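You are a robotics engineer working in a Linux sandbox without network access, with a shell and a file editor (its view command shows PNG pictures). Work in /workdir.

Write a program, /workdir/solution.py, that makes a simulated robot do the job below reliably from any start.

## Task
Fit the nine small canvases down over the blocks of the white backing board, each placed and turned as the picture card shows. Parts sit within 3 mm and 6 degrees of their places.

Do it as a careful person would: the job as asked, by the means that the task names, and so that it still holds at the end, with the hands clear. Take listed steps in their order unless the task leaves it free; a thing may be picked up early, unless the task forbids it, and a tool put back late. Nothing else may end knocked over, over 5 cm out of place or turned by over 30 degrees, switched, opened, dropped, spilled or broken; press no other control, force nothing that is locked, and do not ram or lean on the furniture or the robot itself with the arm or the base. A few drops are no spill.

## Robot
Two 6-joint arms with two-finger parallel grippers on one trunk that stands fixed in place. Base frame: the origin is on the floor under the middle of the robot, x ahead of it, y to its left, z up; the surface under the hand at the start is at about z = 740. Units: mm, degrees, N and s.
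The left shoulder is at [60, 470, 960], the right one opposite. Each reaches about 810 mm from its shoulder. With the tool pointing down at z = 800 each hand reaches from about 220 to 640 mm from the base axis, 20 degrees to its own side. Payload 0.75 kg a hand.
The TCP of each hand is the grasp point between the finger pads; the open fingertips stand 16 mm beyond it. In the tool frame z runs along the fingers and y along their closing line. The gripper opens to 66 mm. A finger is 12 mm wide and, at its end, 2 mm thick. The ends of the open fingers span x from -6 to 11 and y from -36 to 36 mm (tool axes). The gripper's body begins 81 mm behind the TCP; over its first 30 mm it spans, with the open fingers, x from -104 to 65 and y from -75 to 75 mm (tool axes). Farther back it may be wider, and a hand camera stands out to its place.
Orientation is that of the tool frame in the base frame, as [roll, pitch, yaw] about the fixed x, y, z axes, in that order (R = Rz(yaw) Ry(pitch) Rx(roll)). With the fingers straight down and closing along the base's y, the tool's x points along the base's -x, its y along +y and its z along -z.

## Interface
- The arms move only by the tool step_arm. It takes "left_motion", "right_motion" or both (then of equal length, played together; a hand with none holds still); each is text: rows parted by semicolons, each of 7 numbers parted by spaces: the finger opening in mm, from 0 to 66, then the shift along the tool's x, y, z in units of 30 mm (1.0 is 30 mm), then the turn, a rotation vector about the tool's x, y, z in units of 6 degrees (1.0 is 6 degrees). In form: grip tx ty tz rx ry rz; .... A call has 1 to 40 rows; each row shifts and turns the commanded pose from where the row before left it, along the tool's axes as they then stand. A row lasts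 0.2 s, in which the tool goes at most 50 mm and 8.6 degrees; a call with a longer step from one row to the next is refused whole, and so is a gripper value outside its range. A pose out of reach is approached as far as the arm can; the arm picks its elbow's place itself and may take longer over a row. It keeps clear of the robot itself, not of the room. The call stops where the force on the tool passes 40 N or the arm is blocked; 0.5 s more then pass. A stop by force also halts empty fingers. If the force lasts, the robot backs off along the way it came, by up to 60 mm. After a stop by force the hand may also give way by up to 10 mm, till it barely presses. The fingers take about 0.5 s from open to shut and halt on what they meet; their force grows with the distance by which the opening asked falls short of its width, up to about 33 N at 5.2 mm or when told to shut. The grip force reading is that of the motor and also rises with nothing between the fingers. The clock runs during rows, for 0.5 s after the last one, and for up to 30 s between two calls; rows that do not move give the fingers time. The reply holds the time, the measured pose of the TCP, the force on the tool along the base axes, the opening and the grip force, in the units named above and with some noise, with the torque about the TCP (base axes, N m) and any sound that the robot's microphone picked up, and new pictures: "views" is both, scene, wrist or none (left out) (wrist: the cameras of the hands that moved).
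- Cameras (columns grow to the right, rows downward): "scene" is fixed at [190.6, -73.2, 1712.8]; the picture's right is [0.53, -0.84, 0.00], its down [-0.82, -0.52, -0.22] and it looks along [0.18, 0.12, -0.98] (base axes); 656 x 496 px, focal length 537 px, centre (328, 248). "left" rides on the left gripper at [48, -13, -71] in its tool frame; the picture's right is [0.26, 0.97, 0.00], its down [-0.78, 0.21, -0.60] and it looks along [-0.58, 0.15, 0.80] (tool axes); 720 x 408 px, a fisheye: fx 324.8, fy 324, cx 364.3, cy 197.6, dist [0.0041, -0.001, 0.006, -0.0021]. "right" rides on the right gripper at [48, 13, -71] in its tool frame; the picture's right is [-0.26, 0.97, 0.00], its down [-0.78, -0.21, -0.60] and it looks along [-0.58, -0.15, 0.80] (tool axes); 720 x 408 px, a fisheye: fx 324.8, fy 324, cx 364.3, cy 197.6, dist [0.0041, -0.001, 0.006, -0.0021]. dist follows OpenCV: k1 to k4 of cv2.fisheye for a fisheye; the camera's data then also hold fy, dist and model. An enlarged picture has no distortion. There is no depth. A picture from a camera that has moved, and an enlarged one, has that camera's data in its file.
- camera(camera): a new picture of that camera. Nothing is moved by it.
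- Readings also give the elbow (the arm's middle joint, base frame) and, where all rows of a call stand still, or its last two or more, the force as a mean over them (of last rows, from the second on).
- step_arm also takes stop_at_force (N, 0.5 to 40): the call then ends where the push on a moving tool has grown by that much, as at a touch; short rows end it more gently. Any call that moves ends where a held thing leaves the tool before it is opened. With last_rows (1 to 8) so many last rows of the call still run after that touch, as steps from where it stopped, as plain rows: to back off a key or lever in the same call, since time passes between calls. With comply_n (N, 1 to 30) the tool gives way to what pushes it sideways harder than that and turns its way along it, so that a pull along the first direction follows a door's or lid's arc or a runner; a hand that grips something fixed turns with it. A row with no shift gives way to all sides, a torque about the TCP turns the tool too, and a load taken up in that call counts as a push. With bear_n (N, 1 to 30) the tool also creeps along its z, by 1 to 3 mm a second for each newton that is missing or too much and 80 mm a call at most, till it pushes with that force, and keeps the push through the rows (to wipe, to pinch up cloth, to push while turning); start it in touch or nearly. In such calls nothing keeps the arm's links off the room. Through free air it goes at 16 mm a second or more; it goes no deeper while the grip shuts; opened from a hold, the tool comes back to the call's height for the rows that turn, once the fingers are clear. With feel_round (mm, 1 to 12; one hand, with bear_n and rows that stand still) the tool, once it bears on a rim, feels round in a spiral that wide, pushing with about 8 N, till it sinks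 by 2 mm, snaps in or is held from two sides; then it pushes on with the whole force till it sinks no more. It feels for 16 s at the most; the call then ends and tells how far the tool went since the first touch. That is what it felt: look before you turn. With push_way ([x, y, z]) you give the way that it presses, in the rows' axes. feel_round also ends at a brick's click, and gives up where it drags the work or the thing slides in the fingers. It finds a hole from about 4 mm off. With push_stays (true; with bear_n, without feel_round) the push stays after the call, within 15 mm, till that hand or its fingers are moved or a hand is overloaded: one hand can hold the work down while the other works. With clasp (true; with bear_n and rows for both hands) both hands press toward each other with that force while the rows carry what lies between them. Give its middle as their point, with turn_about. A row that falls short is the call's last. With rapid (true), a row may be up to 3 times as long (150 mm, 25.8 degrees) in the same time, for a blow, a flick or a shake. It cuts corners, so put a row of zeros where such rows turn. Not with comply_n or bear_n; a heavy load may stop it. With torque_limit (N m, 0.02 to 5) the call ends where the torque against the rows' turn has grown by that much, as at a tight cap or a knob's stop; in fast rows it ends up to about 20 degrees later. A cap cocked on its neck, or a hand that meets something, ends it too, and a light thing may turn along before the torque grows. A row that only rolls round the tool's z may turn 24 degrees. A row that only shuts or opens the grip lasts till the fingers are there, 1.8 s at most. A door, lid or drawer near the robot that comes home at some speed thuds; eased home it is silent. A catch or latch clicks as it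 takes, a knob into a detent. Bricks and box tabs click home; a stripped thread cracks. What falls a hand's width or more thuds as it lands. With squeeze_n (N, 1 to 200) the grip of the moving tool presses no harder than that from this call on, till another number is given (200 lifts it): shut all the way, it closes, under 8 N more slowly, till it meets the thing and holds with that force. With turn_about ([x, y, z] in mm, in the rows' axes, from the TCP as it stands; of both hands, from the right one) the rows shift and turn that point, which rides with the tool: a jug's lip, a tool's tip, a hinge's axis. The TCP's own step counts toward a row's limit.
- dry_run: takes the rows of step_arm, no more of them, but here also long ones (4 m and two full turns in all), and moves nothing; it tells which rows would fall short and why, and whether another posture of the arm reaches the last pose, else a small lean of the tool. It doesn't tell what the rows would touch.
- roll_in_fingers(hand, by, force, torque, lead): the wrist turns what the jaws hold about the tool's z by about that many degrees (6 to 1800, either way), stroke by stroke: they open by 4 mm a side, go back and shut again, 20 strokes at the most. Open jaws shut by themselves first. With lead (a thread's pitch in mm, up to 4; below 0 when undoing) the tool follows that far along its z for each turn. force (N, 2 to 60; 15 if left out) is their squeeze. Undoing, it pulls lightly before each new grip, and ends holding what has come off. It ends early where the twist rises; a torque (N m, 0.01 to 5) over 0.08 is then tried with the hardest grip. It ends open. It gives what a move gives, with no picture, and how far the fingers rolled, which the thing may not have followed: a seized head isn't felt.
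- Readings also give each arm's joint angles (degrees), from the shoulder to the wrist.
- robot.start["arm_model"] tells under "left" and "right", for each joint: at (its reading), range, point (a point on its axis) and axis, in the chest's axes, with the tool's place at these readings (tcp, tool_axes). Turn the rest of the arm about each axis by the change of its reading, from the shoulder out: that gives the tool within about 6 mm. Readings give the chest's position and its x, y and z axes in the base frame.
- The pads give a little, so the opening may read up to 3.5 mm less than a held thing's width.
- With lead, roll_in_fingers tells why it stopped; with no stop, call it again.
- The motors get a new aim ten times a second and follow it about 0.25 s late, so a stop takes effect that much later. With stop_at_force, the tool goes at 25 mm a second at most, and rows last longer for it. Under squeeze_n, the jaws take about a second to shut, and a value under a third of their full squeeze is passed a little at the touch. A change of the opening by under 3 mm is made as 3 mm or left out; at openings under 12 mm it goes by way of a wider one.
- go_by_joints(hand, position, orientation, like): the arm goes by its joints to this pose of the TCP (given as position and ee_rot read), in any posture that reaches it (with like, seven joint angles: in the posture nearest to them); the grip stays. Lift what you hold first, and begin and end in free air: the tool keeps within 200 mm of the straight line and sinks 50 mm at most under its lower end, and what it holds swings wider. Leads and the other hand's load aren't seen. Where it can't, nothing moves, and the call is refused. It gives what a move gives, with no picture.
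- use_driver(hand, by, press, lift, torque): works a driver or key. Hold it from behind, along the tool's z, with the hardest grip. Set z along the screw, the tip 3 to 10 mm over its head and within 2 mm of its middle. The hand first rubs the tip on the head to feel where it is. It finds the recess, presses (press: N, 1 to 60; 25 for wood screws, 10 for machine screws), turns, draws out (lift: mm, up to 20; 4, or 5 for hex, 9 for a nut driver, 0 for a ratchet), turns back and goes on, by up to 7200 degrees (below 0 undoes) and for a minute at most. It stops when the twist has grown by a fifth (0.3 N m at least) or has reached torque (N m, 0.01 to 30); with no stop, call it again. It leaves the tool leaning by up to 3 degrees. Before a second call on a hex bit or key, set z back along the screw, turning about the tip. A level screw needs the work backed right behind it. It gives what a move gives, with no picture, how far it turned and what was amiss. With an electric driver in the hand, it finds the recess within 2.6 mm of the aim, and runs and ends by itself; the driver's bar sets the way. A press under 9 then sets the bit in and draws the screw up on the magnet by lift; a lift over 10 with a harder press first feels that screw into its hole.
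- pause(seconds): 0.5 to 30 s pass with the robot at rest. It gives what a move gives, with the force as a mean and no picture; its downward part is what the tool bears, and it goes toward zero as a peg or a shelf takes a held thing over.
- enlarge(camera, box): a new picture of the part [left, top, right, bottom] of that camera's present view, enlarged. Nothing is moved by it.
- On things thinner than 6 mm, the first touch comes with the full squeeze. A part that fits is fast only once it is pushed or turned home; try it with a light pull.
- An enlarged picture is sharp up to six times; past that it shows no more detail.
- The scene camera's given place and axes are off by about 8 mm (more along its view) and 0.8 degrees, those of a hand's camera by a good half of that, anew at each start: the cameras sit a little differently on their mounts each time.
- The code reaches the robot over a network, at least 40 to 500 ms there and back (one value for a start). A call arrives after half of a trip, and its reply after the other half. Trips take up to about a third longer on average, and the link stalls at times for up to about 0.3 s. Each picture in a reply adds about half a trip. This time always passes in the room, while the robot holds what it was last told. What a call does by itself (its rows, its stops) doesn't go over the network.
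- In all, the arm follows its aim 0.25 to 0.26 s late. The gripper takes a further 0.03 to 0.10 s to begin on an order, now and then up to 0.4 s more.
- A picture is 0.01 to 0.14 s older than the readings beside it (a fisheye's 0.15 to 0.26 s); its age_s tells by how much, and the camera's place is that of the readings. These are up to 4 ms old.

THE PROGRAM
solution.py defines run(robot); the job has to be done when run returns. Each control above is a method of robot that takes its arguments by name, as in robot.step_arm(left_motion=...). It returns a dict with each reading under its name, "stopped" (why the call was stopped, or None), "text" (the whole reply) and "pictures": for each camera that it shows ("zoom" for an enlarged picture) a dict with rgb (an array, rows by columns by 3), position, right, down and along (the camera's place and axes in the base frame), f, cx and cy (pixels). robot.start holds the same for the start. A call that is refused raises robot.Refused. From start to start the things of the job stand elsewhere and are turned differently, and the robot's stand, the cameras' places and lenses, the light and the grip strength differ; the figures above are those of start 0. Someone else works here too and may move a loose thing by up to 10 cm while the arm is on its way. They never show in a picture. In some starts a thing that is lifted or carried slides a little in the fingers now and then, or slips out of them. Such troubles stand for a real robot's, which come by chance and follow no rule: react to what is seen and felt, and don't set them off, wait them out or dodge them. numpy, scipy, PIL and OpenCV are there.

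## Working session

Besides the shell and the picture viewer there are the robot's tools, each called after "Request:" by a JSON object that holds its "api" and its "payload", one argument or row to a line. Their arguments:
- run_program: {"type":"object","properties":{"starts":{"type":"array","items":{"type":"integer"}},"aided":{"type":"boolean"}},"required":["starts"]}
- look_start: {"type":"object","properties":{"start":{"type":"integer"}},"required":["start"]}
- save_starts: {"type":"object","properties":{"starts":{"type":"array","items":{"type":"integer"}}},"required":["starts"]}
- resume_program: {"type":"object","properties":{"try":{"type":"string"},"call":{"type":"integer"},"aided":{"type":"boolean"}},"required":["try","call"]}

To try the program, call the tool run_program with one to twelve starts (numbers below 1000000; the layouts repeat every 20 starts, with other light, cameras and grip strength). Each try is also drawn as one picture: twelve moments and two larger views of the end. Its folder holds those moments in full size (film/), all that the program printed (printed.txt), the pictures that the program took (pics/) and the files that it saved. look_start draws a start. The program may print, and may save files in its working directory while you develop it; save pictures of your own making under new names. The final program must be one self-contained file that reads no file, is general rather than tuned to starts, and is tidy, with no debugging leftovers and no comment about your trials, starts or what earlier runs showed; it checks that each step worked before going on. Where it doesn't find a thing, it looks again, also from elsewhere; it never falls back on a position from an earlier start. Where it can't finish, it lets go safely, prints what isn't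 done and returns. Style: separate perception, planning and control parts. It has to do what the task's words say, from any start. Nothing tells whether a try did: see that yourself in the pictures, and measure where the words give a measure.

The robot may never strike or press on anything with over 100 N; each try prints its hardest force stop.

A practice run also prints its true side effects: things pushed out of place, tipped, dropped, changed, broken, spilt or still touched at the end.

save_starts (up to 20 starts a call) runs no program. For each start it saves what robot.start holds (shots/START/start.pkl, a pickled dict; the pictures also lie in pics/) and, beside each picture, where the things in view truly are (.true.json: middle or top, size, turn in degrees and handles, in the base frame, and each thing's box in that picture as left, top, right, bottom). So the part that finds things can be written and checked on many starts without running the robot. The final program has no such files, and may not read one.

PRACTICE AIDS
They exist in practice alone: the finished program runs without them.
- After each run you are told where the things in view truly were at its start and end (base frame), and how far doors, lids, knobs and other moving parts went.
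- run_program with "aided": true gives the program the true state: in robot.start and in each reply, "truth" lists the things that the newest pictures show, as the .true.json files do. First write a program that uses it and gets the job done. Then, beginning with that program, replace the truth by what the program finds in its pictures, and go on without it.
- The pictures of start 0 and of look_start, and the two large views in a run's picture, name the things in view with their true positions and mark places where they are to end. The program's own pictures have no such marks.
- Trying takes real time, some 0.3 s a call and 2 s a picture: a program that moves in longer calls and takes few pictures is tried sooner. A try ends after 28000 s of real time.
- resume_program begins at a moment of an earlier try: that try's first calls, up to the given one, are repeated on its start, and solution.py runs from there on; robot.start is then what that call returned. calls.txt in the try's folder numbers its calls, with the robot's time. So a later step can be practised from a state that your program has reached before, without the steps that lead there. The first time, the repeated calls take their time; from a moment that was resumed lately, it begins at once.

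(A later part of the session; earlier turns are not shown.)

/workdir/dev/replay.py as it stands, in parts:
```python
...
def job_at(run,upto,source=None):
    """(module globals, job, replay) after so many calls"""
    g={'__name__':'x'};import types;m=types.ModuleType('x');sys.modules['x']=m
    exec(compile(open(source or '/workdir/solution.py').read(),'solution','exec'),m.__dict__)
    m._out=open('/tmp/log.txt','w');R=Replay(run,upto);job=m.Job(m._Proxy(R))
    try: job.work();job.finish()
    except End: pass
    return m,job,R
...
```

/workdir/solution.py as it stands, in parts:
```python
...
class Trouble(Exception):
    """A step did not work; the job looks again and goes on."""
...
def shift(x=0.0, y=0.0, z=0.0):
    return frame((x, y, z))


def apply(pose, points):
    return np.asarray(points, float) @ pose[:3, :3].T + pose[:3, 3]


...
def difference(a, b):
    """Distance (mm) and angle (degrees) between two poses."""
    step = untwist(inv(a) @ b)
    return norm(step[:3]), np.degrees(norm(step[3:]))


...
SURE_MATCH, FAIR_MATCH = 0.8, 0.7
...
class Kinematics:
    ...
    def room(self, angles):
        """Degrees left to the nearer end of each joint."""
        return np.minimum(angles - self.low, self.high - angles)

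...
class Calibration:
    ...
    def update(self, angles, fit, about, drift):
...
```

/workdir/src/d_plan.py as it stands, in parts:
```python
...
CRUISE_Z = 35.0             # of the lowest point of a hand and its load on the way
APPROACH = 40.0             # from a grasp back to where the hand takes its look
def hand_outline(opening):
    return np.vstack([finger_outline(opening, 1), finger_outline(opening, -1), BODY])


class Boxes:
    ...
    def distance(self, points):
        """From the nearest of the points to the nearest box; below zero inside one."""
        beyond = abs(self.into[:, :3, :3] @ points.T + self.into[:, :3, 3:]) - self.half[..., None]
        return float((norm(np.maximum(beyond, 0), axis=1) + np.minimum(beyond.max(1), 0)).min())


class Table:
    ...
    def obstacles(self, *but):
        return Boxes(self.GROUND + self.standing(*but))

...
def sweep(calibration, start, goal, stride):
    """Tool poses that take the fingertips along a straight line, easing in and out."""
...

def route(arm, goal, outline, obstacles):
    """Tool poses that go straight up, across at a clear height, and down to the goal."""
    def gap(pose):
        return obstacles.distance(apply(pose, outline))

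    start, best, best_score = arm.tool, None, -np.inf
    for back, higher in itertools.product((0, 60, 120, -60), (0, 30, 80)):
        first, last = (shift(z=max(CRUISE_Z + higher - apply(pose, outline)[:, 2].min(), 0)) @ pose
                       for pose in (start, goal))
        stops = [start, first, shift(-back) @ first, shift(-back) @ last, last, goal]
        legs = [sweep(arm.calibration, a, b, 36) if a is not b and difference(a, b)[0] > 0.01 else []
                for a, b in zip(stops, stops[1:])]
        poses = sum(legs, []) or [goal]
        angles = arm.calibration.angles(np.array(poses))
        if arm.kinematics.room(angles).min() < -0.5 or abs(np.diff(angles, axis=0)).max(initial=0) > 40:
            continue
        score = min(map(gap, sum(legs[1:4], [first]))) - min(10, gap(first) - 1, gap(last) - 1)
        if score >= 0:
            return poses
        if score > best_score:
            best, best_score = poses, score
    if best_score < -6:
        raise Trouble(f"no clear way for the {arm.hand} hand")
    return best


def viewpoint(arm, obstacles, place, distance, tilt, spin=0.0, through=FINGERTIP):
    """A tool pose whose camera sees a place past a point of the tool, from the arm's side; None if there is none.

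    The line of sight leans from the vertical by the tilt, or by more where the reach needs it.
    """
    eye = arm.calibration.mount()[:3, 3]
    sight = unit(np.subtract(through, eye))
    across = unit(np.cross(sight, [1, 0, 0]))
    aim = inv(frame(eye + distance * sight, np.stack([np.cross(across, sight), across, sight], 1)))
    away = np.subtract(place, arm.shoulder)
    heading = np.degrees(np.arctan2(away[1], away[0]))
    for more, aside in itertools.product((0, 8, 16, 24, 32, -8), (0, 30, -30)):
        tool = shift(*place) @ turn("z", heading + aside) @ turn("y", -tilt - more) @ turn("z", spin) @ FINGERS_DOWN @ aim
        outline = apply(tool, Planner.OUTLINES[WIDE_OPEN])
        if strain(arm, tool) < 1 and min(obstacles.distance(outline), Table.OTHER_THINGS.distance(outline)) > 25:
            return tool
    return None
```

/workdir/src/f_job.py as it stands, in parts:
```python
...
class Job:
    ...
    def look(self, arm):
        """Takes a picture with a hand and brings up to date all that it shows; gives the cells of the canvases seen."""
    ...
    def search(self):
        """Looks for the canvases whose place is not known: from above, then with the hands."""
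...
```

```bash
cd /workdir && cat src/e_control.py; cat build.sh dev/tail.py dev/t23.py
```

```text
# ------------------------------------------------------------------------- control

class Slack:
    """How far a joint's command must lead its reading before the joint moves, either way."""

    def __init__(self, kinematics):
        self.kinematics = kinematics
        self.learned = np.zeros((2, 6))

    def leads(self, angles):
        """For falling and for rising angles; lifting the arm takes most."""
        lifting = 2.7 * self.kinematics.levers(angles)[0]
        return self.learned + [[-0.15, -lifting, -0.6, -0.2, -0.25, -0.22], [0.15, 0.1, 0.25, 0.2, 0.25, 0.22]]

    def commands(self, angles, path):
        """Commands that take the joints along a path, and the way that each joint went last."""
        ways, commands = np.zeros(6), []
        for wanted in path:
            moving = abs(wanted - angles) > [0.04, 0.05, 0.06, 0.1, 0.1, 0.4]
            ways = np.where(moving, np.sign(wanted - angles), ways)
            angles = np.where(moving, wanted, angles)
            falling, rising = self.leads(angles)
            commands.append(angles + (falling + rising) / 2 + ways * (rising - falling) / 2)
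        return commands, ways

    def learn(self, ways, short_by):
        self.learned += 0.6 * np.clip(short_by, -0.4, 0.4) * [ways < 0, ways > 0]
        self.learned = np.clip(self.learned, -0.8, 0.8)


def rows_between(poses, opening):
    """The rows of step_arm that lead through these poses."""
    rows = []
    for start, end in zip(poses, poses[1:]):
        distance, angle = difference(start, end)
        parts = int(max(distance / 48, angle / 8.3)) + 1
        step = untwist(inv(start) @ end) / parts
        stops = [twist(k * step) for k in range(parts + 1)]
        for a, b in zip(stops, stops[1:]):
            row = untwist(inv(a) @ b)
            rows.append(" ".join(f"{value:.5f}" for value in (opening, *row[:3] / 30, *np.degrees(row[3:]) / 6)))
    return rows


class Arm:
    """One arm with its gripper and camera. Poses given to it are true tool poses in the world."""

    def __init__(self, robot, hand):
        self.robot, self.hand = robot, hand
        self.kinematics = Kinematics(robot.start, hand)
        self.slack = Slack(self.kinematics)
        self.calibration = None
        self.opening = WIDE_OPEN
        self.home = shift(250, np.sign(self.kinematics.shoulder[1]) * 420, TABLE_IN_BASE + 260) @ FINGERS_DOWN
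        self.take(robot.start)
        self.command = read_pose(robot.start, hand)

    def take(self, reply):
        self.reply = reply
        self.angles = self.kinematics.angles(read_pose(reply, self.hand))
        self.width = reply[self.hand + "_grip_width"]

    def locate(self, base):
        """Starts a new calibration from the pose of the robot's base in the world."""
        start = self.robot.start
        mount = inv(read_pose(start, self.hand)) @ camera_pose(start["pictures"][self.hand])
        self.calibration = Calibration(self.kinematics, mount, base)
        self.shoulder = apply(base, self.kinematics.shoulder)

    @property
    def tool(self):
        return self.calibration.tool(self.angles)

    def set_command(self, pose):
        """Goes by the joints to a pose of the base frame; afterwards the command is known exactly."""
        m = pose[:3, :3]
        orientation = np.degrees([np.arctan2(m[2, 1], m[2, 2]), -np.arcsin(m[2, 0]), np.arctan2(m[1, 0], m[0, 0])])
        self.take(self.robot.go_by_joints(hand=self.hand, position=pose[:3, 3].tolist(),
                                          orientation=orientation.tolist(),
                                          like=self.reply[self.hand + "_joint angles"]))
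        self.command = pose

    def play(self, commands):
        """Runs through commands of the base frame, and waits a moment at the last."""
        rows = rows_between([self.command, *commands, commands[-1]], self.opening)
        for first in range(0, len(rows), 40):
            self.take(self.robot.step_arm(**{self.hand + "_motion": "; ".join(rows[first:first + 40])}))
            if self.reply["stopped"]:
                reason, self.command = self.reply["stopped"], read_pose(self.reply, self.hand)
                self.set_command(self.resting_command())
                raise Trouble(f"the {self.hand} arm stopped: {reason}")
        self.command = commands[-1]

    def resting_command(self):
        """The command under which the arm stays where it is and presses on nothing."""
        return self.kinematics.pose(self.slack.commands(self.angles, [self.angles])[0][0])

    def follow(self, tools, touching=False):
        path = self.calibration.angles(np.array(tools))
        commands, ways = self.slack.commands(self.angles, path)
        self.play([self.kinematics.pose(command) for command in commands])
        if touching:
            return
        if difference(self.tool, tools[-1])[0] > 15:
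            self.set_command(self.command)
        else:
            self.slack.learn(ways, path[-1] - self.angles)

    def glide(self, goal, touching=False):
        """Slowly and straight."""
        self.follow(sweep(self.calibration, self.tool, goal, 10), touching)

    def miss(self, goal, point):
        """How far a point of the tool is from where the goal puts it."""
        return apply(self.tool, point) - apply(goal, point)

    def settle(self, goal, point, within):
        """Glides to the goal and corrects till that point is within so many mm of it, along each axis."""
        self.glide(goal)
        for _ in range(4):
            if (abs(self.miss(goal, point)) < within).all():
                return
            self.follow([goal])

    def grip(self, opening):
        """Moves the fingers, with the arm at ease."""
        self.play([self.resting_command()])
        self.opening = opening
        self.play([self.command] * 3)

    def view(self, picture=None):
        """What the hand's camera shows, without the fingers."""
        picture = picture or self.robot.camera(camera=self.hand)["pictures"][self.hand]
        view = View(picture, self.calibration.camera(self.angles))
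        tool = self.tool
        view.open = view.without([apply(tool, finger_outline(self.width, side)) for side in (1, -1)], 2)
        return view
#!/bin/sh
cd /workdir
cat src/a_head.py src/b_see.py src/c_model.py src/d_plan.py src/e_control.py src/f_job.py > dev/sol.py
if [ "$1" = final ]; then cp dev/sol.py solution.py; else cat dev/sol.py dev/tail.py > solution.py; fi
python3 -c "import ast;ast.parse(open('solution.py').read())"


# ======================================================================= development only
import pickle as _pickle, traceback as _tb, time as _time
np.set_printoptions(precision=1, suppress=True, linewidth=200)
_NAMES = dict(zip(CELLS, 'purple blue teal pink white green red orange yellow'.split()))
_out = None
_calls = []
def log(*a):
    print(f"[{len(_calls)}]", *a, file=_out, flush=True)
class _Proxy:
    def __init__(s, robot):
        s.robot = robot; s.start = robot.start; s.Refused = robot.Refused
    def __getattr__(s, name):
        def call(**kw):
            r = getattr(s.robot, name)(**kw)
            keep = {k: v for k, v in r.items() if k != 'pictures'}
            keep['pictures'] = {c: {**p, 'rgb': cv2.imencode('.png', np.asarray(p['rgb']))[1]} for c, p in r.get('pictures', {}).items()}
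            _calls.append((name, kw, keep))
            if r['stopped']: log('STOPPED', r['stopped'])
            return r
        return call
def _brief(p):
    return f"{p[:3,3]} yaw {np.degrees(np.arctan2(p[1,0],p[0,0])):.1f} slope {slope(p):.1f}"
def _wrap(cls, name, before=None, after=None):
    f = getattr(cls, name)
    def g(s, *a, **k):
        state = before(s, *a, **k) if before else None
        r = f(s, *a, **k)
        if after: after(s, state, r, *a, **k)
        return r
    setattr(cls, name, g)
def _lean(g): return np.degrees(np.arctan2(g[2, 0], -g[2, 2]))
def _grasp(g): return f"tip {apply(g, FINGERTIP)} lean {_lean(g):.1f} roll {np.degrees(np.arcsin(g[2,1])):.1f} side {np.degrees(np.arctan2(-g[0,1], g[1,1])):.1f}"
_wrap(Job, 'pick', before=lambda s, h: log('PICK', h.arm.hand, _NAMES[h.cell], _brief(s.table.canvases[h.cell]), _grasp(h.grasp), 't', max(a.reply['time'] for a in s.arms)))
def _ease(s, h, t):
    global _aim
    _aim = (t @ h.grasp, apply(inv(h.grasp), CANVAS_MOUTH)); log(' EASE', _NAMES[h.cell]); return len(_calls)
_aim = None
_wrap(Job, 'ease_over_block', before=_ease)
def _down(s, h, t):
    global _aim
    _aim = (t @ h.grasp, apply(inv(h.grasp), CANVAS_MOUTH)); log(' DOWN', _NAMES[h.cell], 'SEAT' if t is s.table.seats[h.cell] else 'REST ' + _brief(t))
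_wrap(Job, 'set_down', before=_down)
_wrap(Job, 'put_back', before=lambda s: log('PUTBACK'))
_wrap(Job, 'check_hold', before=lambda s, v: s.held.grasp, after=lambda s, g, r, v: log('  hold', _grasp(s.held.grasp), '| was', _grasp(g), 'w', s.held.arm.width,
      'match %.2f' % s.paintings[s.held.cell].match(v, s.held.arm.tool @ inv(s.held.grasp))))
_wrap(Job, 'search', before=lambda s: log('SEARCH', [_NAMES[c] for c in s.missing()]),
      after=lambda s, st, r: log(' found', {_NAMES[c][:3]: p[:3, 3].round().astype(int).tolist() for c, p in s.table.canvases.items()}))
def _followed(s, e, r, v, c):
    p = s.table.canvases.get(c)
    if p is None: log('  LOST', _NAMES[c], _brief(e))
    elif c in getattr(s, '_fresh', ()) or max(difference(p, e)) > 6:
        log('  saw', _NAMES[c], 'unmatched' if not r else _brief(inv(s.table.seats[c]) @ p if norm(p[:2,3]-s.table.seats[c][:2,3]) < 25 else p), 'moved %.1f %.1f' % difference(p, e), 'match %.2f' % s.paintings[c].match(v, p))
        s._fresh = [x for x in getattr(s, '_fresh', ()) if x != c]
_wrap(Job, 'follow_canvas', before=lambda s, v, c: s.table.canvases[c], after=_followed)
_wrap(Job, 'look', before=lambda s, a: set(s.table.canvases), after=lambda s, k, r, a: [log('  FOUND', _NAMES[c], _brief(p)) for c, p in s.table.canvases.items() if c not in k])
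_wrap(Job, 'let_go', before=lambda s, *a: setattr(s, '_fresh', [s.held.cell]))
_step = Job.step
def _logged_step(s):
    try: return _step(s)
    except Trouble as t: log('TROUBLE', t); raise
    except Exception: log('TROUBLE', _tb.format_exc()); raise
Job.step = _logged_step
_wrap(Job, 'read_card', after=lambda s, st, r: log('CARD', s.table.card[:3, 3], s.table.card[:3, 2] * 100, 'ring', s.ring_evidence))
_wrap(Job, 'find_the_board', after=lambda s, st, r: log('BOARD', _brief(inv(s.table.base))))
_wrap(Job, 'calibrate', after=lambda s, st, r, a: log('CAL', a.hand, a.calibration.state[6:12], a.calibration.state[14:17], np.sqrt(np.diag(a.calibration.covariance))[14:17]))
def _surprise(s, q, f):
    e = inv(s.camera(q)) @ f.pose
    log('  board', len(f.matched), 'surprise', s.camera(q)[:3, :3] @ (apply(e, [0, -20, 110]) - [0, -20, 110]))
_wrap(Calibration, 'learn', before=_surprise)
_wrap(Arm, 'settle', before=lambda s, *a: len(_calls), after=lambda s, n, r, g, p, w: log('  settle', len(_calls) - n, s.miss(g, p), 'rot %.1f' % difference(s.tool, g)[1]))
def _touched(s, st, r, g, touching=False):
    if touching and _aim: log('  touch aim', apply(g, _aim[1]) - apply(*_aim), 'at', s.miss(*_aim), 'rot', np.degrees(untwist(s.tool @ inv(_aim[0]))[3:]), s.reply[s.hand + '_contact_force'])
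_wrap(Arm, 'glide', after=_touched)
_run = run
def run(robot):
    global _out
    _out = open('log.txt', 'w')
    t = _time.process_time()
    try:
        _run(_Proxy(robot))
    except BaseException:
        log(_tb.format_exc()); raise
    finally:
        log('cpu', round(_time.process_time() - t))
        (getattr(robot, "is_replay", 0) is True) or _pickle.dump(({k: v for k, v in robot.start.items()}, _calls), open('calls.pkl', 'wb'))
from replay import *
m,job,R=job_at('014_start3',104,'/workdir/runs/014_start3/solution.py')
globals().update({k:v for k,v in m.__dict__.items() if not k.startswith('__')})
arm=job.arms[1];h=job.planner.failures[0];print(h.cell)
goal=job.table.canvases[h.cell]@shift(z=APPROACH)@h.grasp
outline=hand_outline(66);obstacles=job.table.obstacles();start=arm.tool
gap=lambda p:obstacles.distance(apply(p,outline))
print(arm.angles,arm.calibration.angles(goal),arm.kinematics.low,arm.kinematics.high)
for back, higher in itertools.product((0, 60, 120, -60,-120), (0, 80)):
        first, last = (shift(z=max(CRUISE_Z + higher - apply(pose, outline)[:, 2].min(), 0)) @ pose for pose in (start, goal))
        stops = [start, first, shift(-back) @ first, shift(-back) @ last, last, goal]
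        legs = [sweep(arm.calibration, a, b, 36) if a is not b and difference(a, b)[0] > 0.01 else [] for a, b in zip(stops, stops[1:])]
        poses = sum(legs, []) or [goal]
        angles = arm.calibration.angles(np.array(poses))
        print(back,higher,arm.kinematics.room(angles).min(0),abs(np.diff(angles, axis=0)).max(initial=0),min(map(gap, sum(legs[1:4], [first]))),gap(first),gap(last))
```

```bash
cd /workdir && cat src/f_job.py
```

```text
# ------------------------------------------------------------------------- the job

class Job:
    MOST_STEPS, MOST_SETBACKS = 120, 9
    BOARD_RANGE = shift(450, 0, TABLE_IN_BASE - TABLE_Z), 330, range(-42, 43, 6)
    CALIBRATION_VIEWS = ((240, 10, 0), (210, 30, 0), (190, 10, 75), (170, 10, 150), (190, 25, -150), (170, 10, -75))
    BETWEEN_FINGERS = (-30.0, 0.0, -12.0)
    CARD_PLACES = [(280, y, 100) for y in (-60, -130, 10, -200, 80)]
    SEARCH_PLACES = [(x, side * y, 0) for side in (1, -1) for x, y in
                     ((-130, 60), (-110, 220), (0, 200), (110, 220), (90, 50), (100, 350), (-90, 350))]
    NUDGES = ((0, 0), (0.8, 0), (1.5, 0), (1.8, 70), (1.8, -70), (2.5, 0))      # mm past the middle, degrees aside

    def __init__(self, robot):
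        self.robot = robot
        self.mishaps = Trouble, robot.Refused, np.linalg.LinAlgError, cv2.error
        self.arms = [Arm(robot, "left"), Arm(robot, "right")]
        self.working = None         # the arm that is away from its home
        self.attempt = self.held = self.taken_at = None
        self.table = self.planner = self.scene_pose = None
        self.ring_evidence = np.zeros(4)
        self.paintings = {}
        self.setbacks = 0           # in a row
        self.vain_searches = Counter()
        self.confirmed = set()      # cells that were seen fitted since the last canvas was handled

    # -- getting about

    def travel(self, arm, goal):
        if self.working is not arm:
            self.park()
        self.working = arm
        outline = hand_outline(arm.width)
        if self.held:
            outline = np.vstack([outline, apply(inv(self.held.grasp), CANVAS_OUTLINE)])
        arm.follow(route(arm, goal, outline, self.table.obstacles()))

    def park(self):
        arm = self.working
        if arm:
            self.travel(arm, arm.calibration.tool(arm.kinematics.angles(arm.home)))
            self.working = None

    def go_to_see(self, place, distance, tilt, arms=None, **aim):
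        """Brings a hand's camera to bear on a place; gives that arm, or None if none can."""
        nearest = sorted(self.arms, key=lambda arm: norm(arm.shoulder - place) - 60 * (arm is self.working))
        for arm in arms or nearest:
            goal = viewpoint(arm, self.table.obstacles(), place, distance, tilt, **aim)
            if goal is not None:
                self.travel(arm, goal)
                return arm
        return None

    # -- looking

    def enlarged(self, camera, view, points):
        box = view.box_round(points)
        return box and self.robot.enlarge(camera=camera, box=box)["pictures"]["zoom"]

    def scene_view(self, picture=None):
        picture = picture or self.robot.camera(camera="scene")["pictures"]["scene"]
        return View(picture, self.table.base @ camera_pose(picture) if self.scene_pose is None else self.scene_pose)

    def look(self, arm):
        """Takes a picture with a hand and brings up to date all that it shows; gives the cells of the canvases seen."""
        view = arm.view()
        if self.held:
            self.check_hold(view)
            view.open = view.without([apply(arm.tool @ inv(self.held.grasp), CANVAS_OUTLINE)], 3)
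        spread = 4 * arm.calibration.camera_spread(arm.angles) + pose_spread(1, 0.3)
        fit = fit_board(view, self.table.canvases.values(), spread, (10, 5, 2))
        if fit and len(fit.matched) > 60:
            arm.calibration.learn(arm.angles, fit)
            view.pose = arm.calibration.camera(arm.angles)
        seen = {cell for cell in list(self.table.canvases) if self.follow_canvas(view, cell)}
        found = find_canvases(view, self.missing())
        self.table.canvases.update(found)
        self.confirmed |= {cell for cell in seen if self.table.is_fitted(cell)}
        return seen | set(found)

    def follow_canvas(self, view, cell):
        """Whether the picture shows this canvas; one that should be in full view and is not goes missing."""
        painting, expected = self.paintings[cell], self.table.canvases[cell]
        distance = norm(expected[:3, 3] - view.pose[:3, 3])
        if distance > 290 or not painting.look(view, expected, 0.6):
            return False
        pose, match = painting.fit(view, expected, pose_spread(4, 4))
        if match < FAIR_MATCH and painting.look(view, expected, 0.85):
            pose, match = painting.search(view, expected[:3, 3], 24)
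            if match < FAIR_MATCH:
                del self.table.canvases[cell]
        if match < FAIR_MATCH:
            return False
        if not self.table.is_fitted(cell) or max(difference(pose, expected)) > distance / 40:
            self.table.canvases[cell] = pose
        return True

    def check_hold(self, view):
        """Measures how the canvas sits in the fingers."""
        hold = self.held
        expected, painting = hold.arm.tool @ inv(hold.grasp), self.paintings[hold.cell]
        pose, match = painting.fit(view, expected, pose_spread(4, 6))
        for angle, drop in itertools.product((0, 15, -15, 30, -30), (0, 6)):
            if match > FAIR_MATCH:
                break
            swung = hold.arm.tool @ shift(*FINGERTIP) @ turn("y", angle) @ shift(*-FINGERTIP) @ inv(hold.grasp)
            pose, match = painting.fit(view, shift(z=-drop) @ swung, pose_spread(6, 12), (7, 4, 2, 0.8))
        if match < FAIR_MATCH:
            raise Trouble("the canvas is not seen in the fingers")
        hold.grasp = inv(pose) @ hold.arm.tool

    def missing(self):
        held = self.held and self.held.cell
        return {cell: self.paintings[cell] for cell in CELLS if cell not in self.table.canvases and cell != held}

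    def search(self):
        """Looks for the canvases whose place is not known: from above, then with the hands."""
        if self.scene_pose is not None:
            self.search_from_above()
        for place in self.SEARCH_PLACES:
            arm = self.missing() and self.go_to_see(place, 230, 10)
            if arm:
                self.look(arm)
        self.vain_searches.update(list(self.missing()))

    def search_from_above(self):
        self.park()
        scene = self.scene_view()
        for y in (210, -210, 0, 380, -380):
            strip = box_outline([-210, y - 125, 0], [220, y + 125, 20])
            picture = self.missing() and self.enlarged("scene", scene, strip)
            if picture:
                self.table.canvases.update(find_canvases(self.scene_view(picture), self.missing()))

    # -- getting ready

    def find_the_board(self):
        """Sets up the world frame, from the scene camera or else from a hand's."""
        for arm in self.arms:
            arm.set_command(arm.home)
        base = self.base_from_scene()
        for lean, arm in itertools.product((15, 28, 2), self.arms):
            if base is None:
                base = self.base_from_hand(arm, lean)
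        if base is None:
            raise Trouble("the backing board is not to be seen")
        self.table = Table(base)
        self.planner = Planner(self.arms, self.table)
        for arm in self.arms:
            arm.locate(base)

    def base_from_scene(self):
        """The pose of the robot's base in the world, or None; also notes where the scene camera truly is."""
        picture = self.robot.camera(camera="scene")["pictures"]["scene"]
        scene = View(picture, camera_pose(picture))
        board = find_board(scene, *self.BOARD_RANGE)
        if board is None:
            return None
        scene.pose = inv(board) @ scene.pose
        picture = self.enlarged("scene", scene, box_outline([-135, -135, 0], [135, 135, BLOCK_HEIGHT]))
        fit = picture and fit_board(View(picture, scene.pose), [], pose_spread(30, 2), (20, 10, 4, 2))
        if not spans_board(fit):
            return None
        self.scene_pose = fit.pose
        return inv(board)

    def base_from_hand(self, arm, lean):
        arm.locate(np.eye(4))
        arm.set_command(shift(305, arm.home[1, 3] / 10, arm.home[2, 3]) @ turn("y", -lean) @ FINGERS_DOWN)
        view = arm.view()
        arm.set_command(arm.home)
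        board = find_board(view, *self.BOARD_RANGE)
        if board is None:
            return None
        view.pose = inv(board) @ view.pose
        return inv(board) if spans_board(fit_board(view, [], pose_spread(20, 5), (12, 8, 4, 2))) else None

    def get_ready(self):
        for arm in self.arms:
            self.calibrate(arm)
        self.table.set_ring(self.ring_evidence.argmax())
        self.read_card()

    def calibrate(self, arm):
        """Learns where the hand truly is, by looking at the board from several sides."""
        sightings = arm.calibration.sightings
        for distance, tilt, spin in 2 * self.CALIBRATION_VIEWS:
            if len(sightings) == len(self.CALIBRATION_VIEWS):
                return
            if not self.go_to_see((0, 0, 0), distance, tilt, [arm], spin=spin):
                continue
            view = arm.view()
            spread = 4 * arm.calibration.camera_spread(arm.angles) + pose_spread(1, 0.3)
            if len(sightings) < 3:
                board = find_board(view, np.eye(4), 90, range(-15, 16, 3))
                if board is None:
                    continue
                view.pose, spread = inv(board) @ view.pose, pose_spread(10, 5)
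            fit = fit_board(view, [], spread, (20, 12, 8, 4, 2))
            if spans_board(fit):
                arm.calibration.learn(arm.angles, fit)
                view.pose = fit.pose
                self.ring_evidence += ring_evidence(view)
        if len(sightings) < 4:
            raise Trouble(f"the {arm.hand} hand's camera does not make out the board")

    def read_card_in(self, camera, view, view_of):
        """Tries to take the nine paintings from an enlarged picture of the card; gives the card's pose if seen."""
        card = find_card(view)
        if card is None:
            return None
        half = 1.5 * PITCH * CARD_SCALE
        picture = self.enlarged(camera, view, apply(card, box_outline([-half, -half, 0], [half, half, 0])))
        close = picture and view_of(picture)
        fitted = close and fit_card(close, card)
        if fitted is not None:
            paintings = {cell: Painting(close, fitted, cell) for cell in CELLS}
            if all(painting.whole for painting in paintings.values()):
                self.paintings, self.table.card = paintings, fitted
        return card

    def read_card(self):
        seen = find_card(self.scene_view())
        places = ([] if seen is None else [seen[:3, 3]]) + self.CARD_PLACES
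        for distance in (430, 480, 430, 500) * 3:
            if not places:
                break
            arm = self.go_to_see(places.pop(0), distance, 68, through=self.BETWEEN_FINGERS)
            seen = arm and self.read_card_in(arm.hand, arm.view(), arm.view)
            if self.paintings:
                return
            if seen is not None:
                places.insert(0, seen[:3, 3])
        self.park()
        self.read_card_in("scene", self.scene_view(), self.scene_view)
        if not self.paintings:
            raise Trouble("the picture card cannot be read")

    # -- handling

    def pick(self, hold):
        arm, cell, canvases = hold.arm, hold.cell, self.table.canvases
        planned = canvases[cell]
        self.travel(arm, planned @ shift(z=APPROACH) @ hold.grasp)
        if cell not in self.look(arm):
            canvases.pop(cell, None)
            raise Trouble("the canvas is not where it was seen")
        if self.table.is_fitted(cell):
            return
        pose = canvases[cell]
        if max(difference(pose, planned)) > 12 or self.planner.cost(hold, pose, WIDE_OPEN) == np.inf:
            raise Trouble("the canvas lies differently than planned for")
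        self.confirmed.clear()
        arm.settle(pose @ shift(z=19) @ hold.grasp, FINGERTIP, (1.5, 1.5, 3))
        arm.settle(pose @ hold.grasp, FINGERTIP, (2, 2, 1.2))
        if norm(arm.miss(pose @ hold.grasp, FINGERTIP)) > 4.5:
            raise Trouble("the fingers did not get down beside the canvas")
        arm.grip(SQUEEZE)
        del canvases[cell]
        self.held, self.taken_at = Hold(arm, cell, inv(pose) @ arm.tool), arm.tool
        if not self.is_gripping():
            raise Trouble("the fingers did not close on the canvas")
        arm.glide(shift(z=30) @ arm.tool)

    def is_gripping(self):
        return abs(self.held.arm.width - 2 * CANVAS_HALF + 1) < 4

    def deliver(self):
        """Takes the held canvas to its seat, or to a resting place if it has to be taken anew."""
        hold, arm = self.held, self.held.arm
        move = self.planner.destination([hold], np.zeros(1))
        if move is None or self.setbacks >= 4:
            return self.put_back()
        target = move[1]
        is_seat = target is self.table.seats[hold.cell]
        self.travel(arm, shift(*target[:2, 3], CRUISE_Z + CANVAS_HEIGHT) @ frame(rotation=target[:3, :3]) @ hold.grasp)
        if not self.is_gripping():
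            raise Trouble("the canvas has slipped out of the fingers")
        self.look(arm)
        if self.planner.cost(hold, target, RELEASE) == np.inf or (is_seat and not self.table.is_free(hold.cell)):
            raise Trouble("there is no room to put the canvas down as planned")
        if is_seat:
            self.ease_over_block(hold, target)
        self.set_down(hold, target)
        self.let_go()
        self.look(arm)

    def ease_over_block(self, hold, target):
        """Lowers the canvas with a light touch; while it catches on the block's bevel, it is nudged sideways."""
        arm, goal, mouth = hold.arm, target @ hold.grasp, apply(inv(hold.grasp), CANVAS_MOUTH)
        aim = 0.4 * unit((arm.shoulder - target[:3, 3]) * [1, 1, 0])      # a touch pushes the hand outward
        arm.settle(shift(*aim[:2], BLOCK_HEIGHT + 4) @ goal, mouth, (0.8, 0.8, 2))
        for nudge, aside in self.NUDGES:
            if nudge:
                aim = apply(turn("z", aside), -nudge * unit(arm.miss(goal, mouth) * [1, 1, 0]))
            arm.glide(shift(*aim[:2], BLOCK_HEIGHT - 6) @ goal, touching=True)
            if arm.miss(goal, mouth)[2] < BLOCK_HEIGHT - 3:
                return
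        arm.glide(shift(z=20) @ arm.tool)
        raise Trouble("the canvas did not go over its block")

    def set_down(self, hold, target):
        """Lowers the canvas till it rests; where it seems to stop short, it may have slid in the fingers."""
        arm = hold.arm

        def is_down():
            off = inv(target) @ arm.tool @ inv(hold.grasp)
            return apply(off, CANVAS_MOUTH)[2] + CANVAS_HEIGHT < 2.4

        for beyond in (2.5, 7):
            arm.glide(shift(z=-beyond) @ target @ hold.grasp, touching=True)
            if not is_down():
                self.check_hold(arm.view())
            if is_down():
                return
        arm.glide(shift(z=30) @ arm.tool)
        raise Trouble("the canvas did not go all the way down")

    def put_back(self):
        """Returns the held canvas to where it was taken."""
        arm = self.held.arm
        if self.setbacks < 6:
            self.travel(arm, shift(z=30) @ self.taken_at)
            arm.glide(self.taken_at, touching=True)
        self.let_go()
        self.look(arm)

    def let_go(self):
        hold, arm = self.held, self.held.arm
        if self.is_gripping():
            self.table.canvases[hold.cell] = arm.tool @ inv(hold.grasp)
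        self.held = None
        for each in self.arms:
            each.calibration.allow_for_nudge()
        arm.grip(RELEASE)
        arm.glide(shift(z=APPROACH) @ arm.tool)
        arm.grip(WIDE_OPEN)

    # -- the whole

    def step(self):
        """Does the next thing that is needed; False once there is none."""
        if self.table is None:
            self.find_the_board()
        elif not self.paintings:
            self.get_ready()
        elif self.held and self.is_gripping():
            self.deliver()
        elif self.held:
            self.let_go()
            self.look(self.working)
        elif self.working and self.working.opening != WIDE_OPEN:
            self.working.grip(WIDE_OPEN)
        else:
            return self.next_canvas()
        return True

    def next_canvas(self):
        """With empty hands: searches, picks up or checks a canvas; False if none needs it."""
        self.attempt = None
        loose = [cell for cell in self.table.canvases if not self.table.is_fitted(cell)]
        unchecked = [cell for cell in self.table.canvases if cell not in loose and cell not in self.confirmed]
        if any(self.vain_searches[cell] < (1 if loose else 3) for cell in self.missing()):
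            self.search()
        elif loose and (move := self.planner.next_move(loose)):
            self.attempt = move[0]
            self.pick(move[0])
        elif unchecked:
            arm = self.go_to_see(self.table.seats[unchecked[0]][:3, 3] * [0.5, 0.5, 1], 190, 10)
            if not arm or unchecked[0] not in self.look(arm):
                self.table.canvases.pop(unchecked[0], None)
        else:
            return False
        return True

    def work(self):
        for _ in range(self.MOST_STEPS):
            try:
                if not self.step():
                    return
                self.setbacks = 0
            except self.mishaps as mishap:
                print("Setback:", mishap)
                self.setbacks += 1
                if self.attempt:
                    self.planner.failures.append(self.attempt)
                if self.setbacks > self.MOST_SETBACKS:
                    return

    def finish(self):
        """Sets down what is held and takes the hands out of the way."""
        for _ in range(3):
            try:
                if self.held:
                    self.put_back()
                return self.park()
            except self.mishaps as mishap:
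                print("Setback:", mishap)
                self.setbacks += 3


def run(robot):
    job = Job(robot)
    job.work()
    job.finish()
    undone = [cell for cell in CELLS if not (job.table and job.table.is_fitted(cell))]
    for row, column in undone:
        print(f"Not fitted: the canvas of row {2 - row}, column {2 - column} of the card.")
    if not undone:
        print("All nine canvases are fitted.")
```

```bash
cd /workdir && cp -r src src_v2 && python3 - <<'E'
import re
p='src/d_plan.py'; s=open(p).read()
old=s[s.index('def route('):s.index('def viewpoint(')]
new='''def route(arm, goal, outline, obstacles):
    """Tool poses that go straight up, across at a clear height, and down to the goal.

    Where the straight way across is blocked, either end of it is moved toward the robot or away.
    """
    def gap(pose):
        return obstacles.distance(apply(pose, outline))

    start, best, best_score = arm.tool, None, -np.inf
    detours = (0, 0), (-60, -60), (-120, -120), (60, 60), (60, 0), (0, 60), (120, 0), (0, 120), (-80, 0), (0, -80)
    for (x_first, x_last), higher in itertools.product(detours, (0, 30, 80)):
        first, last = (shift(z=max(CRUISE_Z + higher - apply(pose, outline)[:, 2].min(), 0)) @ pose
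                       for pose in (start, goal))
        stops = [start, first, shift(x_first) @ first, shift(x_last) @ last, last, goal]
        legs = [sweep(arm.calibration, a, b, 36) if a is not b and difference(a, b)[0] > 0.01 else []
                for a, b in zip(stops, stops[1:])]
        poses = sum(legs, []) or [goal]
        angles = arm.calibration.angles(np.array(poses))
        if arm.kinematics.room(angles).min() < -0.5 or abs(np.diff(angles, axis=0)).max(initial=0) > 40:
            continue
        score = min(map(gap, sum(legs[1:4], [first]))) - min(10, gap(first) - 1, gap(last) - 1)
        if score >= 0:
            return poses
        if score > best_score:
            best, best_score = poses, score
    if best_score < -6:
        raise Trouble(f"no clear way for the {arm.hand} hand")
    return best


'''
s=s.replace(old,new); open(p,'w').write(s)
p='src/f_job.py'; s=open(p).read()
s=s.replace('''        if match < FAIR_MATCH and painting.look(view, expected, 0.85):
            pose, match = painting.search(view, expected[:3, 3], 24)
            if match < FAIR_MATCH:
                del''','''        if match < FAIR_MATCH and distance < 230 and painting.look(view, expected, 0.85):
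            pose, match = painting.search(view, expected[:3, 3], 24)
            if match < FAIR_MATCH:
                del''')
open(p,'w').write(s)
E
./build.sh; cat dev/replay.py; cat > dev/t24.py <<'E'
from replay import *
m,job,R=job_at('014_start3',104,'/workdir/runs/014_start3/solution.py')
globals().update({k:v for k,v in m.__dict__.items() if not k.startswith('__')})
src=open('/workdir/src/d_plan.py').read()
exec(src[src.index('def route('):src.index('def viewpoint(')])
arm=job.arms[1];h=job.planner.failures[0];print(h.cell)
goal=job.table.canvases[h.cell]@shift(z=APPROACH)@h.grasp
outline=hand_outline(66);obstacles=job.table.obstacles()
ps=route(arm,goal,outline,obstacles)
for p in ps: print(p[:3,3].round(), round(obstacles.distance(apply(p,outline)),1))
E
cd dev && python3 t24.py | tail -50
```

```text
"""python3 dev/replay.py RUN [upto]: feeds a run's replies to the present program; log in /tmp/log.txt"""
import sys,glob,pickle,os,runpy,cv2,numpy as np
class End(BaseException): pass
class Replay:
    is_replay=True
    class Refused(Exception): pass
    def __init__(s,run,upto=10**9):
        s.start,s.calls=pickle.load(open(glob.glob(f'/workdir/runs/{run}*/calls.pkl')[0],'rb'));s.k=0;s.upto=min(upto,len(s.calls))
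    def __getattr__(s,name):
        def call(**kw):
            if s.k>=s.upto: raise End()
            n,_,r=s.calls[s.k]
            if n!=name: print('diverged at',s.k,n,name); raise End()
            s.k+=1
            return {**r,'pictures':{c:{**p,'rgb':cv2.imdecode(p['rgb'],1)} for c,p in r['pictures'].items()}}
        return call
def job_at(run,upto,source=None):
    """(module globals, job, replay) after so many calls"""
    g={'__name__':'x'};import types;m=types.ModuleType('x');sys.modules['x']=m
    exec(compile(open(source or '/workdir/solution.py').read(),'solution','exec'),m.__dict__)
    m._out=open('/tmp/log.txt','w');R=Replay(run,upto);job=m.Job(m._Proxy(R))
    try: job.work();job.finish()
    except End: pass
    return m,job,R
if __name__=='__main__': job_at(sys.argv[1],int(sys.argv[2]) if sys.argv[2:] else 10**9)
Setback: no clear way for the right hand
(1, 0)
[-188. -366.  241.] 30.0
[-160. -366.  241.] 58.0
[-120. -366.  241.] 98.0
[ -92. -366.  241.] 126.0
[ -80. -366.  241.] 138.0
[ -81. -360.  239.] 137.6
[ -82. -347.  234.] 132.4
[ -85. -328.  227.] 126.0
[ -87. -309.  221.] 120.8
[ -90. -290.  214.] 116.9
[ -92. -272.  208.] 114.3
[ -94. -253.  201.] 109.2
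[ -97. -234.  194.] 102.0
[-100. -216.  188.] 96.2
[-102. -197.  181.] 91.9
[-105. -178.  174.] 89.0
[-107. -160.  167.] 87.6
[-110. -142.  161.] 87.7
[-113. -123.  154.] 81.2
[-115. -105.  147.] 75.0
[-118.  -87.  141.] 70.3
[-120.  -68.  134.] 67.1
[-123.  -50.  127.] 59.4
[-126.  -32.  120.] 47.2
[-128.  -14.  114.] 36.7
[-131.    4.  107.] 28.0
[-133.   22.  100.] 21.3
[-135.   40.   93.] 16.6
[-138.   58.   87.] 14.0
[-140.   76.   80.] 13.1
[-142.   94.   73.] 7.8
[-144.  112.   66.] 4.5
[-146.  130.   60.] 3.3
[-148.  142.   55.] 3.7
[-148.  147.   53.] 4.1
```

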